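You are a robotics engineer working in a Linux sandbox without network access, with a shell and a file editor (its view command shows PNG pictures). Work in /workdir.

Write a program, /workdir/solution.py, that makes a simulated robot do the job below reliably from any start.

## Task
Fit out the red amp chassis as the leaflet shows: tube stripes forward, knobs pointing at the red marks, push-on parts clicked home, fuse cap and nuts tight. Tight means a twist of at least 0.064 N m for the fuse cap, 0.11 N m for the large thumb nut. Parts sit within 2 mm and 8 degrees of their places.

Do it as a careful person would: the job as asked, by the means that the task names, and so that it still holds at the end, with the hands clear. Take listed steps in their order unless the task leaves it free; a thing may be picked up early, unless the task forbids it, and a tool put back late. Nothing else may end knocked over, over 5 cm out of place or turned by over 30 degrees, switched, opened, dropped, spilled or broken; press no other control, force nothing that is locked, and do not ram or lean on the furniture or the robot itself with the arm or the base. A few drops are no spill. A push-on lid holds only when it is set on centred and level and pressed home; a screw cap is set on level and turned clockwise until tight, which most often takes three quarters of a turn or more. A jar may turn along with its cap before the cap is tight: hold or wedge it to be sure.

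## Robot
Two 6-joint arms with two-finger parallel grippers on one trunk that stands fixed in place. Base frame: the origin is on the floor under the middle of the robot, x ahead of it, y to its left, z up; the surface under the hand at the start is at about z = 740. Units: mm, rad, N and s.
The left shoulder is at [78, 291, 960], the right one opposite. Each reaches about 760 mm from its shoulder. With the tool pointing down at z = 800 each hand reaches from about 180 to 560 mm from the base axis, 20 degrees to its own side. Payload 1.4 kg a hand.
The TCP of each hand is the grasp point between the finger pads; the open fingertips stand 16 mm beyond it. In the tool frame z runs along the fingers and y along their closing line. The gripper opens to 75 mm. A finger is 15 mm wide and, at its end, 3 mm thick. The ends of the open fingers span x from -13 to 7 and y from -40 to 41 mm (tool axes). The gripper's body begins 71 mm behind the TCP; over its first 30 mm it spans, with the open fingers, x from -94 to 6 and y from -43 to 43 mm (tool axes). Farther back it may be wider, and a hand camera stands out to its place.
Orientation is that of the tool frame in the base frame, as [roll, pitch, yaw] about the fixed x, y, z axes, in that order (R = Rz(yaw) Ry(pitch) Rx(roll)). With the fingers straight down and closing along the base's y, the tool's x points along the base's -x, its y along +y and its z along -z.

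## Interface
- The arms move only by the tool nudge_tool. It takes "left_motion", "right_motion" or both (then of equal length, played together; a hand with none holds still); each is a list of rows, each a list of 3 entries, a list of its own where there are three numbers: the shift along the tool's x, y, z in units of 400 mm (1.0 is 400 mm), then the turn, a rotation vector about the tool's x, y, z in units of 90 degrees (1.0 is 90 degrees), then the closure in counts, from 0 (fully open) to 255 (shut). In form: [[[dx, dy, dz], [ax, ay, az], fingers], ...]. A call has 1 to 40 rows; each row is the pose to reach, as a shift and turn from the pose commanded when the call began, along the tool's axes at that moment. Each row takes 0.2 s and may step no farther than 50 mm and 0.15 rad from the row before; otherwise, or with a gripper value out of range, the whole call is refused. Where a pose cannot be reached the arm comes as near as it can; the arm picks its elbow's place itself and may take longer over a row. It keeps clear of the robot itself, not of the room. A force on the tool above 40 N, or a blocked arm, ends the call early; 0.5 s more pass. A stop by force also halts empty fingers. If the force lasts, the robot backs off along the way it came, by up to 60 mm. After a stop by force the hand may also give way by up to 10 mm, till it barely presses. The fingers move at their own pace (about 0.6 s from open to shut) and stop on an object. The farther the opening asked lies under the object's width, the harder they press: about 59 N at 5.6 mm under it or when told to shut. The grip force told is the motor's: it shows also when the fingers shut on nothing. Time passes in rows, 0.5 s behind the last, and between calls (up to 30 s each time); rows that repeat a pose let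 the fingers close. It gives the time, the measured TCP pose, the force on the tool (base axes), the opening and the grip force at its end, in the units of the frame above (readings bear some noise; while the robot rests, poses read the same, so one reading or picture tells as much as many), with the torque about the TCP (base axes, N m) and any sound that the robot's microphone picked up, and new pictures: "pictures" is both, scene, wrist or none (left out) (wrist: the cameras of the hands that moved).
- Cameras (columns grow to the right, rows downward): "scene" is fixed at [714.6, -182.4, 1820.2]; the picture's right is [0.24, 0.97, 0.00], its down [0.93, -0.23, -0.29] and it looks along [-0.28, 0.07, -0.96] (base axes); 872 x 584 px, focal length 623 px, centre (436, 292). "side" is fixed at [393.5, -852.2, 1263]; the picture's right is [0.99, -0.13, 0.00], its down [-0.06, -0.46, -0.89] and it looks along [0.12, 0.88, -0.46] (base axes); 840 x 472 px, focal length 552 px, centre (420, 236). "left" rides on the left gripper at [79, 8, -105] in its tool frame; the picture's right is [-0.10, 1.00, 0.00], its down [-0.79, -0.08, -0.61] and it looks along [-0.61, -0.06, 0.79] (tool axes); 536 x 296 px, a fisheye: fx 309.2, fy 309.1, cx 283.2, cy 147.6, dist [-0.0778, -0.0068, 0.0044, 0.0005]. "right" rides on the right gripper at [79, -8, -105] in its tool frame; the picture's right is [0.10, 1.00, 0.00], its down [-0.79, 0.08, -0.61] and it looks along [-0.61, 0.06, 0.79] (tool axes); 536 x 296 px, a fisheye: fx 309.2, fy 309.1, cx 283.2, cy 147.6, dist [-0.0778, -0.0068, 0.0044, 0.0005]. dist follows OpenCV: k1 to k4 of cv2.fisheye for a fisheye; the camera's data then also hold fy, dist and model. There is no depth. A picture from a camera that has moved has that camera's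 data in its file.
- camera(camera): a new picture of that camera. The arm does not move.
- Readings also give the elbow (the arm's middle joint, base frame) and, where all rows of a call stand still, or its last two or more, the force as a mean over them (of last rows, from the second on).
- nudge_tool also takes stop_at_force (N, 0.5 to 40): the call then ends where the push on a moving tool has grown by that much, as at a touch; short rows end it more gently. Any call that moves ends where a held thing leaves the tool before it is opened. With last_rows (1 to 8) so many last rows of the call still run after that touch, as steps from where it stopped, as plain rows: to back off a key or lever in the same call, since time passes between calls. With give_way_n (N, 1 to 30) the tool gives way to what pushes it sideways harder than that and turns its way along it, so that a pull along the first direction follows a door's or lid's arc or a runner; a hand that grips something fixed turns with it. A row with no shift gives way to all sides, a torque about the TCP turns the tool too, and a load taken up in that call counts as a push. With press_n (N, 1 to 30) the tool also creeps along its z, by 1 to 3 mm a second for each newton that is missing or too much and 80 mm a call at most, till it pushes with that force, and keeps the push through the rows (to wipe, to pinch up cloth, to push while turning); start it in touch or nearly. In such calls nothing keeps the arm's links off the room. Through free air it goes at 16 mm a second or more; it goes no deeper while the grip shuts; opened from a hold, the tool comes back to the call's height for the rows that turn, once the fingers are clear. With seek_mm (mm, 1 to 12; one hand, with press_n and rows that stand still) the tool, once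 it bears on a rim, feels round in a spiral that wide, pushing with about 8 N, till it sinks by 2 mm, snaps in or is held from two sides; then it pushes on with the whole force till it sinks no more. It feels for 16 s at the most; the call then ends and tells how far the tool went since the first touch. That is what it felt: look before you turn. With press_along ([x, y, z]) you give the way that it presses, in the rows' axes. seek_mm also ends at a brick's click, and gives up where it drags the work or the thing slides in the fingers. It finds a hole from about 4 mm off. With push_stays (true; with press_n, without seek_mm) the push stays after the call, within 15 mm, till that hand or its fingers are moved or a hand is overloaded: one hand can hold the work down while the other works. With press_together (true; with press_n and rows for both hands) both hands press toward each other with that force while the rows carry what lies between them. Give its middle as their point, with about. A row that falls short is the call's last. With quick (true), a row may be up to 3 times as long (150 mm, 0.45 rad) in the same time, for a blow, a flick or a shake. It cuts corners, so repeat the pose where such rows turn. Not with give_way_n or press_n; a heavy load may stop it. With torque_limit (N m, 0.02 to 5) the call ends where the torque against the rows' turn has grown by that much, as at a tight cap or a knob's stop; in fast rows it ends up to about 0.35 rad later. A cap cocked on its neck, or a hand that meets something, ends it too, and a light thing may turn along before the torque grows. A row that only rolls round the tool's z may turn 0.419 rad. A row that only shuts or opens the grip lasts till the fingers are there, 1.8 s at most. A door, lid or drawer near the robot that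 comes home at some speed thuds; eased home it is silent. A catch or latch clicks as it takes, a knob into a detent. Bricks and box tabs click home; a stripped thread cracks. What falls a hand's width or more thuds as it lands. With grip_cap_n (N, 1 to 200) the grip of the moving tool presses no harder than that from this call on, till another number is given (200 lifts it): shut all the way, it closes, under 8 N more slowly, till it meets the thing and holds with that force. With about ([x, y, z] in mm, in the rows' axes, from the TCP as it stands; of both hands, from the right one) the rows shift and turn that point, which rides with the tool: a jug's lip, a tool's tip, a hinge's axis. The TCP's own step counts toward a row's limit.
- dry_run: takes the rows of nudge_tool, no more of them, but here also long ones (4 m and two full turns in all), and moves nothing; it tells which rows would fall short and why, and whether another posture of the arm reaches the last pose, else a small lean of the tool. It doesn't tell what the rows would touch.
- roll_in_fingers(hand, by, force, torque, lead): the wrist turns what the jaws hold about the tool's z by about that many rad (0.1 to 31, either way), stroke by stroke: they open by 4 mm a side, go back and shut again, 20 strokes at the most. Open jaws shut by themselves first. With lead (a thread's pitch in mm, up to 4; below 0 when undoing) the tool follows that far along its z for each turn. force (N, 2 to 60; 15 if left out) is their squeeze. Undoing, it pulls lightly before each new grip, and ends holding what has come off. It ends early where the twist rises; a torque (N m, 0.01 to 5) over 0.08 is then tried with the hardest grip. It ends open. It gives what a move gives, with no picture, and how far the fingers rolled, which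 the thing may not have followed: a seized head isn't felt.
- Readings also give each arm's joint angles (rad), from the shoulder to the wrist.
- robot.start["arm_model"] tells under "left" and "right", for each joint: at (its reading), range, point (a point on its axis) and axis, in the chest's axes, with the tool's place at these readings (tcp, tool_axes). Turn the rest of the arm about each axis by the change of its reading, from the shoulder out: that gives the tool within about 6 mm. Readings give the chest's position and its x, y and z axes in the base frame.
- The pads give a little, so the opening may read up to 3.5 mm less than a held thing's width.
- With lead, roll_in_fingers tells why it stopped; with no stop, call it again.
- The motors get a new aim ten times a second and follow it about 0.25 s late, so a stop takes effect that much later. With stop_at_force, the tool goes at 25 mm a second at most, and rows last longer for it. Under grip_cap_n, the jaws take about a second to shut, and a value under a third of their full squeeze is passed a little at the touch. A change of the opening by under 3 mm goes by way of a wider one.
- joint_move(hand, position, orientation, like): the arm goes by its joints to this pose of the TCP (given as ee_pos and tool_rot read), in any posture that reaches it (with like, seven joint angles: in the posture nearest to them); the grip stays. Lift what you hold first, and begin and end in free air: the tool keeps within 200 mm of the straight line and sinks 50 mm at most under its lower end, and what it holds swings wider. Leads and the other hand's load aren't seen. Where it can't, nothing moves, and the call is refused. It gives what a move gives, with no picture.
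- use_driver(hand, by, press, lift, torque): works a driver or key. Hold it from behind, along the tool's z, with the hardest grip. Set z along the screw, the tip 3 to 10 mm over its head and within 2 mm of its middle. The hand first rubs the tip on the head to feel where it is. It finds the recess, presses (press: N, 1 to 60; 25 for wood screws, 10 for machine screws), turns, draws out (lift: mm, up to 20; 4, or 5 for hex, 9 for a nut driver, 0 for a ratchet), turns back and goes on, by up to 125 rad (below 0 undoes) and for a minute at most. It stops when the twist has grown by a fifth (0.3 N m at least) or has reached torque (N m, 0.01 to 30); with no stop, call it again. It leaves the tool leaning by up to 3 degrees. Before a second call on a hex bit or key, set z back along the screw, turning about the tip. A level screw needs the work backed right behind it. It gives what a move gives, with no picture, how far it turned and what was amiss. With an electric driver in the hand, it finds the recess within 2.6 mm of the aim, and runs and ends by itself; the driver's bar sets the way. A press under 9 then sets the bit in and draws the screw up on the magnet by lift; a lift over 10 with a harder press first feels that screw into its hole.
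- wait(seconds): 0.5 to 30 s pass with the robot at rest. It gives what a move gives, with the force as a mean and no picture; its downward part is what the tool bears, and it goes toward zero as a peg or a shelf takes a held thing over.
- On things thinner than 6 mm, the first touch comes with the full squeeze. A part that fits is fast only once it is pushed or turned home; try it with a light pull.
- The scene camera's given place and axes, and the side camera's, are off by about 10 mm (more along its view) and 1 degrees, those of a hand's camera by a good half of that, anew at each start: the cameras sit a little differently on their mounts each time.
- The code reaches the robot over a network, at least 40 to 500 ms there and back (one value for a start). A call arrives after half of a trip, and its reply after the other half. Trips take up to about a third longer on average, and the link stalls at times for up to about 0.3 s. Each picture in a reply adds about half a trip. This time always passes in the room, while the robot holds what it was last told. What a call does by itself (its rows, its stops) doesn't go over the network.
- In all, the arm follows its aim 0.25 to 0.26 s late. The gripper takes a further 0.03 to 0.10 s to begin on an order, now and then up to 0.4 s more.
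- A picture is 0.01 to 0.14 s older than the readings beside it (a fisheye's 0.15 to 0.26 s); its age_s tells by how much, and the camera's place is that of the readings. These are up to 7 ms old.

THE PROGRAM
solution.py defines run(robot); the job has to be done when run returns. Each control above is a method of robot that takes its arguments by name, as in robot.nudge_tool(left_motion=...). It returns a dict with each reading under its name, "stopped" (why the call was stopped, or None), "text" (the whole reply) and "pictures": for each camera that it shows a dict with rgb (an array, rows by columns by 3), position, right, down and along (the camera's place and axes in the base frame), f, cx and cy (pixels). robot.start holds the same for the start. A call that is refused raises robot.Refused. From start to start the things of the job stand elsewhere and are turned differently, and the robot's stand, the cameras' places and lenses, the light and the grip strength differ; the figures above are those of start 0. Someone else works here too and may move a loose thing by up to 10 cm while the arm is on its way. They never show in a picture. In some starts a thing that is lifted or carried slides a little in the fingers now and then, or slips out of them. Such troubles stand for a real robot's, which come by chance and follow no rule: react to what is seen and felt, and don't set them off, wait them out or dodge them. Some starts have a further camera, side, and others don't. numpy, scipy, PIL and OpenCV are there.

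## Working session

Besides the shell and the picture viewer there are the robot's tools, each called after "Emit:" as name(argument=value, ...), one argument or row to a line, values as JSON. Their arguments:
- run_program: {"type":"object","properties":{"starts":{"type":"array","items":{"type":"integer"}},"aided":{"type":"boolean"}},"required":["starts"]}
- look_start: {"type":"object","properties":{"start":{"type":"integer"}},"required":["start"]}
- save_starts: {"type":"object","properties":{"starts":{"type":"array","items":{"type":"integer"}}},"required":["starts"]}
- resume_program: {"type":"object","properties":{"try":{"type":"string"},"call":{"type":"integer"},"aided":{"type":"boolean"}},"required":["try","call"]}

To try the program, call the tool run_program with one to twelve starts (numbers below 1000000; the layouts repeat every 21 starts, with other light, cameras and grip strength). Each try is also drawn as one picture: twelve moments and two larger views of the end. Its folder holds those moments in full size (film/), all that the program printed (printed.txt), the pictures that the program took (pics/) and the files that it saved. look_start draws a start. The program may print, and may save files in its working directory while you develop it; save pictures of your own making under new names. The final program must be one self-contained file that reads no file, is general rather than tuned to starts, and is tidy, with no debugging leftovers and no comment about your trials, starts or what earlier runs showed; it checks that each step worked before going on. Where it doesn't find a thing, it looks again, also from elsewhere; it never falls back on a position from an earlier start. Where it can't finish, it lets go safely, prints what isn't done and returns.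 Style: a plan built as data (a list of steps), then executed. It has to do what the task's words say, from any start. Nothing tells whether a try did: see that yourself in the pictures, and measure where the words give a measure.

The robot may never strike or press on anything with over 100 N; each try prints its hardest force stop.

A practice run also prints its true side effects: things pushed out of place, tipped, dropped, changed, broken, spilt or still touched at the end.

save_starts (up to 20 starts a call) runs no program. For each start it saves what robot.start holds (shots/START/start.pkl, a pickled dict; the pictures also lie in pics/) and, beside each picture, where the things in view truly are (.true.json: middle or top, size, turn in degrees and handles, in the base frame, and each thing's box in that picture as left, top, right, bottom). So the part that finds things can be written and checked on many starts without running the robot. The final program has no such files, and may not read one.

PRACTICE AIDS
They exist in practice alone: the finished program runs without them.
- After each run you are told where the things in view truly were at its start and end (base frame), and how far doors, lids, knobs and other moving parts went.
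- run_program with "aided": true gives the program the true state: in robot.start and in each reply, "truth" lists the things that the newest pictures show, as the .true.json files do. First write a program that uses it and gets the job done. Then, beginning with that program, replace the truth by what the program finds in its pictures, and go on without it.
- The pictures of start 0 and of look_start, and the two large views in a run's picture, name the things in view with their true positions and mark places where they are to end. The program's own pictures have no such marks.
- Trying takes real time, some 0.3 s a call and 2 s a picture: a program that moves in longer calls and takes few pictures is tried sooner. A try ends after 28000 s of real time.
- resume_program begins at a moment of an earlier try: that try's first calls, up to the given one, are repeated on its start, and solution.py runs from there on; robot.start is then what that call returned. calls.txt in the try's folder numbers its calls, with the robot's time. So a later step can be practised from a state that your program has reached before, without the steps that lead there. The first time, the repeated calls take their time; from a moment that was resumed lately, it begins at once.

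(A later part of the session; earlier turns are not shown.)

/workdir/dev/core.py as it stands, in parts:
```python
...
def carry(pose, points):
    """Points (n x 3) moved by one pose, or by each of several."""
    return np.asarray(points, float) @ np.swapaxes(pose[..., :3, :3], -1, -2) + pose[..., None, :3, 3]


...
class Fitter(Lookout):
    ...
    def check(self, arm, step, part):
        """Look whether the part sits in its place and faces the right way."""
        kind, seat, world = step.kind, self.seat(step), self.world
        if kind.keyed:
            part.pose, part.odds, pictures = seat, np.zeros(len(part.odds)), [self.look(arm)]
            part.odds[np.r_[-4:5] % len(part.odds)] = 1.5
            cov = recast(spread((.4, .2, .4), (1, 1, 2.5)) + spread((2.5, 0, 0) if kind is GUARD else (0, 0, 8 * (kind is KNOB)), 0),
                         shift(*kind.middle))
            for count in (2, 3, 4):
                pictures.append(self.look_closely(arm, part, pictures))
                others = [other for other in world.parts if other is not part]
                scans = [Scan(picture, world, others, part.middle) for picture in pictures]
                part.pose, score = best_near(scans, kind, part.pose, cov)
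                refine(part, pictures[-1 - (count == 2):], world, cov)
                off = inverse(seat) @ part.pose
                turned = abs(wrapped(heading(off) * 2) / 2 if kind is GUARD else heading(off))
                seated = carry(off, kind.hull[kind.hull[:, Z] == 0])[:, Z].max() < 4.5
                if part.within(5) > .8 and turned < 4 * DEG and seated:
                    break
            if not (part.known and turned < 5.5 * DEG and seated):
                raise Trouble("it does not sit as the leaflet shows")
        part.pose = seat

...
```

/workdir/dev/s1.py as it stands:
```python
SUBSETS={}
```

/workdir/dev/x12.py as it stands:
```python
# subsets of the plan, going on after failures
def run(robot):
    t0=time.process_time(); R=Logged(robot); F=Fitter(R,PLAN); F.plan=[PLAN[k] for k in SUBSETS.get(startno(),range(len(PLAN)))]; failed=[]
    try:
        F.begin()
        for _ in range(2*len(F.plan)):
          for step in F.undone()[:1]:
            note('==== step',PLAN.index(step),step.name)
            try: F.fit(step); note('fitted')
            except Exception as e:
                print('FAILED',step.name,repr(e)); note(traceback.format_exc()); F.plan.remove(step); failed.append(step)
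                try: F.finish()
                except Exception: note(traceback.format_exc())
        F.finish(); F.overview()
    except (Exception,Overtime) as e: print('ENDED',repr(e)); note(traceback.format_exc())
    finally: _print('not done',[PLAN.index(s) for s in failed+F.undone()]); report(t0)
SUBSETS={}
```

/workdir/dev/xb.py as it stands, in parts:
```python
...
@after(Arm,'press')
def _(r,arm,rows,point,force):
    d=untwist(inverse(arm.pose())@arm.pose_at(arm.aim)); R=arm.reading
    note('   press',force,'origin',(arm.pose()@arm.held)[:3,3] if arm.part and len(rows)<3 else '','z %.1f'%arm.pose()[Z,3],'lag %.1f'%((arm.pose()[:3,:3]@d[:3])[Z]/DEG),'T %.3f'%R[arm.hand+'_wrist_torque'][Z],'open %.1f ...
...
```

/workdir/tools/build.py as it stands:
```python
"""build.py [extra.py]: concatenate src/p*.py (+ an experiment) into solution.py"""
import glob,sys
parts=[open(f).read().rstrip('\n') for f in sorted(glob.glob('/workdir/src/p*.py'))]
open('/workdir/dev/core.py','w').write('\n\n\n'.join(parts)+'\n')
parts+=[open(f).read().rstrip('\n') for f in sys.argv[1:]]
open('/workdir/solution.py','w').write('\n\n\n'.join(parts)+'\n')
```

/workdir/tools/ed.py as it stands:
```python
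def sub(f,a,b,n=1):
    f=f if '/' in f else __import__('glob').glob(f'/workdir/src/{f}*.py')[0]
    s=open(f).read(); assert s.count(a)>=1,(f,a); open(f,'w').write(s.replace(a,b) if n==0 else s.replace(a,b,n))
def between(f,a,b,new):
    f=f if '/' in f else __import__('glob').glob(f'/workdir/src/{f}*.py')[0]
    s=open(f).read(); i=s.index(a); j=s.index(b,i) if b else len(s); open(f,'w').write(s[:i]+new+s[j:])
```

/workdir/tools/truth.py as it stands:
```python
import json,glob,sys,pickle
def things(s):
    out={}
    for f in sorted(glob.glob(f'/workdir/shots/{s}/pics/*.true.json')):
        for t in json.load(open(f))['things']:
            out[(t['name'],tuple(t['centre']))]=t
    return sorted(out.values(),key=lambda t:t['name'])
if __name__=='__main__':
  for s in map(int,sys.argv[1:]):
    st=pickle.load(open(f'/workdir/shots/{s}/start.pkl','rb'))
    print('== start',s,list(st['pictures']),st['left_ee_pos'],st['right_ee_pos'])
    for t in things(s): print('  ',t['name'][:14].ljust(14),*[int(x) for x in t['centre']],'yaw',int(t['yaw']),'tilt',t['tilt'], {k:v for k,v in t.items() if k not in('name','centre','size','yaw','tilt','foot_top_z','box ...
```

```bash
cd /workdir && cat dev/b8.py; cat dev/mock.py; diff -r dev/src_027 src; cat dev/lg.py
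```

```text
from lg import *
import itertools,collections
def cases():
    out=[]
    for s in range(303,315):
        for k,g in itertools.groupby(entries(27,s),lambda e:'check' in e['tag']):
            if k:
                g=list(g); w=world_of(g[0]); tcp=(g[0]['M']@inverse(g[0]['mount']))[:3,3]
                done=[min((st for st in PLAN if st.kind is p.shape),key=lambda st:length(np.array(st.place[:2])-p.middle[:2])) for p in w.parts if p.fitted]
                if not done: continue
                st=max(done,key=PLAN.index)
                if st.kind.stripe: out.append((s,PLAN.index(st),g))
    return out
import os
if not os.path.exists('/tmp/b8.pkl'): pickle.dump(cases(),open('/tmp/b8.pkl','wb'))
C=pickle.load(open('/tmp/b8.pkl','rb'))
def run1(k,g,sz,sxy=1):
    st=PLAN[k]; kind=st.kind; w=world_of(g[0]); seat=w.chassis.pose@shift(*st.place)
    part=min(w.parts,key=lambda p:length(p.middle[:2]-seat[:2,3])); P=[picture(e) for e in g[:2]]
    part.pose,part.odds=seat,np.zeros(len(part.odds)); part.odds[np.r_[-4:5]%len(part.odds)]=1.5
    cov=recast(spread((.4,.2,.4),(sxy,sxy,sz)),shift(*kind.middle))
    scans=[Scan(p,w,[o for o in w.parts if o is not part],part.middle) for p in P]
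    part.pose,_=best_near(scans,kind,part.pose,cov); refine(part,P,w,cov)
    h=heading(inverse(seat)@part.pose)/DEG; a=wrapped(np.arange(120)*3*DEG)/DEG; near=abs(a)<13
    res=[h]
    for T in 1,3,6:
        c=np.exp((part.odds-part.odds.max())/T)*near; res.append(h+(c@a)/c.sum())
    return res
for sz,sxy in eval(sys.argv[1]):
    R=collections.defaultdict(list)
    for s,k,g in C:
        st=PLAN[k]; t=[true_near(e,st.kind,np.array(st.place)+st.kind.middle) for e in g]; t=[x for x,e in zip(t,g) if x and length((np.array(x['centre'])-e['c'])[:2]-st.place[:2])<6]
        if t: R[st.kind.name].append(np.array(run1(k,g,sz,sxy))-(t[0]['yaw']+90))
    for n,v in R.items(): v=np.array(v); print(sz,sxy,n,len(v),'mean',v.mean(0),'rms',np.sqrt((v**2).mean(0)),'max',abs(v).max(0))
"""kinematics-only stand-in with faked perception results, to catch Python errors: python3 mock.py START [steps]"""
import sys,os,pickle,copy; sys.path.insert(0,'/workdir/tools')
from truth import things
n=int(sys.argv[1]); os.makedirs(f'/tmp/m_start{n}',exist_ok=True); os.chdir(f'/tmp/m_start{n}')
exec(compile(open('/workdir/solution.py').read(),'/workdir/solution.py','exec'))
class Robot:
    class Refused(Exception): pass
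    def __init__(s,n):
        s.start=pickle.load(open(f'/workdir/shots/{n%21}/start.pkl','rb')); s.start['truth']=things(n%21); s.r={k:v for k,v in s.start.items() if k!='pictures'}; s.r['stopped']=None; s.r['text']='heard: snap'
        s.M={h:framed(Rotation.from_euler('xyz',s.r[h+'_tool_rot']).as_matrix(),s.r[h+'_ee_pos']) for h in SIDE}; s.n=0; s.seen=set(); s.k=0
    def nudge_tool(s,**k):
        for h in SIDE:
            rows=k.get(h+'_motion')
            if not rows: continue
            assert 1<=len(rows)<=40; P=np.eye(4)
            for d,a,g in rows:
                E=twist(np.r_[np.array(a)*np.pi/2,np.array(d)*400]); F=untwist(inverse(P)@E); P=E
                assert length(F[3:])<=50 and length(F[:3])<=.15 and 0<=g<=255 and type(g) is int,'row'
            s.M[h]=s.M[h]@E; s.r[h+'_ee_pos']=s.M[h][:3,3].round(1).tolist(); s.r[h+'_tool_rot']=Rotation.from_matrix(s.M[h][:3,:3]).as_euler('xyz').tolist(); s.r[h+'_opening']=75*(1-g/255) if g<255 else GRIPPED[0]; s.r['time_s']+=.7+.2*len(rows)
            s.k=s.k+1 if 'screw' in stack() else 0; s.r['stopped']='the torque grew' if s.k>20 and 'torque_limit' in k else None; s.r['text']='heard: snap'*('push_home' in stack())
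            if leeway(backward(shift(*-SHOULDER[h])@s.M[h]))<-.02: _print('MOCK unreachable',h,s.M[h][:3,3].round(),stack())
        return dict(s.r)
    def wait(s,**k): return dict(s.r)
    joint_move=roll_in_fingers=wait
    def camera(s,camera):
        p=dict(s.start['pictures'][camera])
        if camera in SIDE:
            C=s.M[camera]@CAMERA[camera]; p.update(position=C[:3,3],right=C[:3,0],down=C[:3,1],along=C[:3,2])
            if s.r[camera+'_opening']<70 or camera in s.seen: p['rgb']=(p['rgb']*0+100+np.random.randint(0,3,p['rgb'].shape)).astype(np.uint8)
            s.seen.add(camera); s.r['time_s']+=1.2
        return dict(pictures={camera:p},truth=s.start['truth'],text='',stopped=None)
GRIPPED=[0]
_fp,_bn,_rf,_cal,_pick=find_parts,best_near,refine,Lookout.calibrate,Fitter.pick
def find_parts(scans,wanted,tiles,guesses,leaning,*a):
    if os.environ.get('BLIND') and 'find' in stack(): return _fp(scans,wanted,tiles,guesses,leaning,*a)
    if len(tiles)<50: _fp(scans,wanted,tiles,guesses,leaning,*a); return [Part(g.shape,g.pose,None,50) for g in guesses]
    out=[Part(kind_of(t['name']),put_down(kind_of(t['name']),tpose(t,ROBOT.c)),None,50) for t in ROBOT.truth if kind_of(t['name'])]
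    for k,xy in (NUT,(-170,-330)),(FUSE,FUSE_STAND):
        if sum(p.shape is k for p in out)<wanted.count(k): out.append(Part(k,put_down(k,shift(*xy)),None,50))
    return out
def best_near(scans,kind,pose,cov): _bn(scans,kind,pose,cov); return pose,50
def refine(part,pics,world,cov):
    pose=part.pose; _rf(part,pics,world,cov); part.pose=pose; part.odds=part.odds*0; part.odds[0]=20
def calibrate(s,arm):
    try: return _cal(s,arm)
    except Lost: arm.sightings=[0]*3; arm.learn=lambda p:None; arm.errors_cov*=1e-3; return [s.look(arm)]*2
def pick(s,part,move,lift): GRIPPED[0]=move.width-1; return _pick(s,part,move,lift)
Lookout.calibrate,Fitter.pick=calibrate,pick
_h=Fitter.height
Fitter.height=lambda s,arm,step:_h(arm,step) if stack()[-1]!='screw' else 3
if len(sys.argv)>2: SUBSETS[n]=eval(sys.argv[2])
run(Robot(n))
diff -r dev/src_027/p4_world.py src/p4_world.py
163a164
>         self.clicks, self.shaken = 0, []     # clicks less pops heard; the clicked-in parts by their nearness to the last pop
187,191c188,193
<     def loosen(self, points):
<         """Take the clicked-in part that is nearest to some points to have come loose."""
<         latched = [part for part in self.parts if part.latched]
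<         if latched:
<             part = min(latched, key=lambda part: Solids([part]).distance(points).min())
---
>     def loosen(self, points=None):
>         """Take the clicked-in part that is nearest to some points to have come loose; without points, the next nearest."""
>         if points is not None:
>             self.shaken = sorted((part for part in self.parts if part.latched), key=lambda part: Solids([part]).distance(points).min())
>         if self.shaken:
>             part = self.shaken.pop(0)
diff -r dev/src_027/p5_arm.py src/p5_arm.py
162a163
>             self.world.clicks += 1 if self.clicked else -1
253c254
<     def press(self, rows, point, force):
---
>     def press(self, rows, point, force, **options):
256c257
<         self.send(rows, joint_torques(rows, carry(root, [point])[0], root[:3, :3] @ (0, 0, -force)) / STIFFNESS)
---
>         self.send(rows, joint_torques(rows, carry(root, [point])[0], root[:3, :3] @ (0, 0, -force)) / STIFFNESS, **options)
258,260c259,261
<     def relax(self, down=0):
<         """Stop pushing on whatever the hand touches, but for aiming some mm further down."""
<         self.send(self.solve(shift(z=-down) @ self.pose()), lead=False)
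---
>     def relax(self, force=0):
>         """Stop pushing on whatever the hand touches, but for a force straight down."""
>         self.press([self.solve(self.pose())], self.pose()[:3, 3], force, lead=False)
262c263
<     def open_to(self, opening):
---
>     def open_to(self, opening, force=0):
264c265
<         self.send(self.aim, grip_cap_n=200)
---
>         self.press([self.aim], self.pose()[:3, 3], force, grip_cap_n=200)
diff -r dev/src_027/p6_planning.py src/p6_planning.py
65c65,66
<         return costs + turning + 1.5 * (pitch / 45) ** 2 + (np.maximum(pitch - 42, 0) / 6) ** 2 + NEVER * (pitch > 57)
---
>         slanting = 1.5 * (pitch / 45) ** 2 + (np.maximum(pitch - 42, 0) / 6) ** 2 + NEVER * (pitch > 57)
>         return costs + np.maximum(costs - 3, 0) + turning + slanting
155c156
<             extras = np.repeat([REGRASP_COST + extra for _, extra in rests], len(SPINS))
---
>             extras = np.add.outer([REGRASP_COST + extra for _, extra in rests], NEVER * (SPINS > 0) * (part.shape is GUARD)).ravel()
diff -r dev/src_027/p7_finding.py src/p7_finding.py
169c169
<             headings, spins = [0], np.arange(0, 360, (5 if kind is GUARD else 20) if kind.block else 360)
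---
>             headings, spins = [0], np.arange(-90, 90, 5) if kind is GUARD else np.arange(0, 360, 20 if kind.block else 360)
diff -r dev/src_027/p9_fitting.py src/p9_fitting.py
4c4
< GENTLE_SQUEEZE, STROKE_SQUEEZE = 15, 33
---
> GENTLE_SQUEEZE, STROKE_SQUEEZE, HOLD_DOWN = 15, 33, 4     # N
68c68,71
<                     return self.check(holder, step, part)
---
>                     self.check(holder, step, part)
>                     if self.world.clicks < sum(other.latched for other in self.world.parts):
>                         self.world.loosen()
>                     return
177c180,182
<         arm.relax(2 * arm.part.latched)
---
>         """Let go of the held part; of a clicked-in one, which a light pull would loosen, while pressing on it."""
>         force = HOLD_DOWN * arm.part.latched
>         arm.relax(force)
179c184
<         self.let_go(arm, part)
---
>         self.let_go(arm, part, force)
181c186
<     def let_go(self, arm, part):
---
>     def let_go(self, arm, part, force=0):
183,184c188,190
<         arm.open_to(opening)
<         arm.slide(self.planner.standoff(arm, arm.pose(), opening))
---
>         clear = self.planner.standoff(arm, arm.pose(), opening)
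>         arm.open_to(opening, force)
>         arm.slide(clear)
235c241
<     def push_home(self, arm, step, target, forces=(4, 8, 14, 20, 25)):
---
>     def push_home(self, arm, target, forces=(4, 8, 14, 20, 25)):
240d245
<         arm.send(arm.aim)
245c250
<         if not self.push_home(arm, step, target):
---
>         if not self.push_home(arm, target):
248a254,255
>         if not arm.clicked:
>             raise Trouble("something has popped loose")
253c260
<         self.push_home(arm, step, target, (4, 8))
---
>         self.push_home(arm, target, (4, 8))
265c272
<             part.latched = self.push_home(arm, step, target)
---
>             part.latched, part.fitted = self.push_home(arm, target), step
import sys,pickle,glob; sys.path.insert(0,'/workdir/dev')
from core import *
np.set_printoptions(suppress=True, precision=1, linewidth=200)
NAMES={'small pre':PREAMP,'black power':POWER,'brown rect':RECTIFIER,'tube shield':SHIELD,'pointer':KNOB,'ceramic':FUSE,'green pilot':JEWEL,'fuse cap':CAP,'large thumb':NUT,'tube guard':GUARD}
KINDS={k.name:k for k in [*NAMES.values(),DISH]}
def kind_of(name): return next((v for k,v in NAMES.items() if name.startswith(k)),None)
def entries(run,start):
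    with open('/workdir/runs/%03d_start%d/log.pkl'%(int(run),int(start)),'rb') as f:
        while True:
            try: yield pickle.load(f)
            except (EOFError,pickle.UnpicklingError): return
def picture(e):
    p=Picture(e['pic']); p.assume(e['M'],e['cov'])
    if 'covered' in e: p.covered=np.unpackbits(e['covered'])[:p.covered.size].reshape(p.covered.shape)
    return p
def world_of(e):
    w=World(); w.chassis.pose=e['chassis']; w.easel.pose=e['easel']; w.others=[w.easel]; w.base=w.trunk.pose=e['base']
    for n,p,f in e['parts']: w.parts.append(Part(KINDS[n],p,None,20,f))
    return w
def true_near(e,kind,place):
    T=[t for t in e['truth'] if kind_of(t['name']) is kind]
    return min(T,key=lambda t:length(np.array(t['centre'])-e['c']-place),default=None)
def sheet(images,out,cols=3,scale=1,labels=None):
    ims=[cv2.resize(np.ascontiguousarray(i),None,fx=scale,fy=scale,interpolation=cv2.INTER_CUBIC) for i in images]; h=max(i.shape[0] for i in ims); w=max(i.shape[1] for i in ims)
    S=np.zeros((h*((len(ims)-1)//cols+1),w*cols,3),np.uint8)
    for k,i in enumerate(ims):
        if labels: cv2.putText(i,str(labels[k]),(3,14),0,.5,(255,0,0),1)
        S[k//cols*h:k//cols*h+i.shape[0],k%cols*w:k%cols*w+i.shape[1]]=i
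    cv2.imwrite('/workdir/v/'+out,S[...,::-1])
def bench_tiles(c=None,r=np.inf): return World().tiles(c,r)
class Still:
    def __init__(s,e): s.start=e.get('read') or pickle.load(open('/workdir/shots/0/start.pkl','rb'))
def arm_of(e,w,hand=None):
    hand=hand or e['cam']; a=Arm(Still(e),hand,w)
    if hand==e['cam'] and 'errors' in e: a.errors=e['errors'].copy(); a.finger_mount=e['mount']@inverse(twist(a.errors[9:]))
    a.aim=a.joints(); return a
```

```bash
cd /workdir && rm -f /tmp/b8.pkl && sed -i "s/lambda e:'check' in e\['tag'\]/lambda e:'check' in e['tag'].split('\/') and 'parts' in e/" dev/b8.py && sed -i 's/^def _(r,arm,rows,point,force):/def _(r,arm,rows,point,force,**k):\n    if not force: return/' dev/xb.py && python3 tools/build.py dev/xb.py dev/x12.py dev/s1.py && (cd dev && time python3 b8.py "[(2.5,1),(.3,1),(.3,.5)]" 2>&1 | tail -20) & 
cd /workdir && sleep 3 && time python3 dev/mock.py 8 "[11,4]" 2>&1 | tail; wait
```

```text
not done []
cpu 60 s, 61 pictures, 183 calls, 392 s, 345 MB
2.5 1 preamp tube 27 mean [-0.  -0.   0.4  0.4] rms [2.4 1.7 1.9 2. ] max [9.  6.8 8.  8.4]
2.5 1 rectifier 13 mean [1.1 1.5 1.5 1.4] rms [2.6 2.4 2.6 2.6] max [5.2 5.2 5.2 5.2]
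2.5 1 power tube 34 mean [-1.4 -1.4 -1.5 -1.5] rms [3.  2.8 2.8 2.8] max [5.7 4.8 4.5 4.8]
0.3 1 preamp tube 27 mean [-0.5 -0.3  0.1  0.1] rms [2.7 1.9 1.9 2.1] max [9.  6.8 8.  8.5]
0.3 1 rectifier 13 mean [1.2 1.6 1.5 1.4] rms [2.5 2.4 2.5 2.5] max [5.1 5.1 5.1 5.1]
0.3 1 power tube 34 mean [-0.8 -0.6 -0.6 -0.7] rms [3.3 3.1 3.2 3.1] max [5.9 5.2 5.6 5.8]
0.3 0.5 preamp tube 27 mean [-0.2 -0.1  0.3  0.3] rms [2.7 1.8 2.  2.1] max [9.4 7.2 8.4 8.9]
0.3 0.5 rectifier 13 mean [1.6 1.7 1.6 1.7] rms [2.8 2.5 2.6 2.7] max [5. 5. 5. 5.]
0.3 0.5 power tube 34 mean [-0.5 -0.6 -0.5 -0.5] rms [2.8 2.9 2.9 2.8] max [5.9 4.8 5.5 5.8]
real	1m1.979s
user	1m0.446s
sys	0m0.553s

real	1m45.873s
user	1m39.281s
sys	0m5.347s
```

```bash
cd /workdir && cat > /tmp/e.py <<'EOF'
from ed import *
sub('p9','seated = carry(off, kind.hull[kind.hull[:, Z] == 0])[:, Z].max() < 4.5','seated = part.latched or carry(off, kind.hull[kind.hull[:, Z] == 0])[:, Z].max() < 4.5')
EOF
grep -n "seated = part.latched" src/p9* || PYTHONPATH=tools python3 /tmp/e.py; grep -n "seated = " src/p9*; grep -n -A2 "after(Arm,'press')" dev/xb.py; python3 tools/build.py dev/xb.py dev/x12.py dev/s1.py && time python3 dev/mock.py 5 "[0,13,14]" 2>&1 | tail -5; rm -rf dev/src_028; cp -r src dev/src_028; df -h /workdir | tail -1; free -m
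```

```text
121:        arm, kind, seated = move.arm, part.shape, self.over_seat(step, part.pose)
350:                seated = part.latched or carry(off, kind.hull[kind.hull[:, Z] == 0])[:, Z].max() < 4.5
96:@after(Arm,'press')
97-def _(r,arm,rows,point,force,**k):
98-    if not force: return
not done []
cpu 69 s, 59 pictures, 201 calls, 485 s, 345 MB
/dev/vda        252G  6.5G   75G   8% /
               total        used        free      shared  buff/cache   available
Mem:            3984         374        3469          13         382        3610
Swap:              0           0           0
real	1m10.683s
user	1m9.161s
sys	0m0.755s
```

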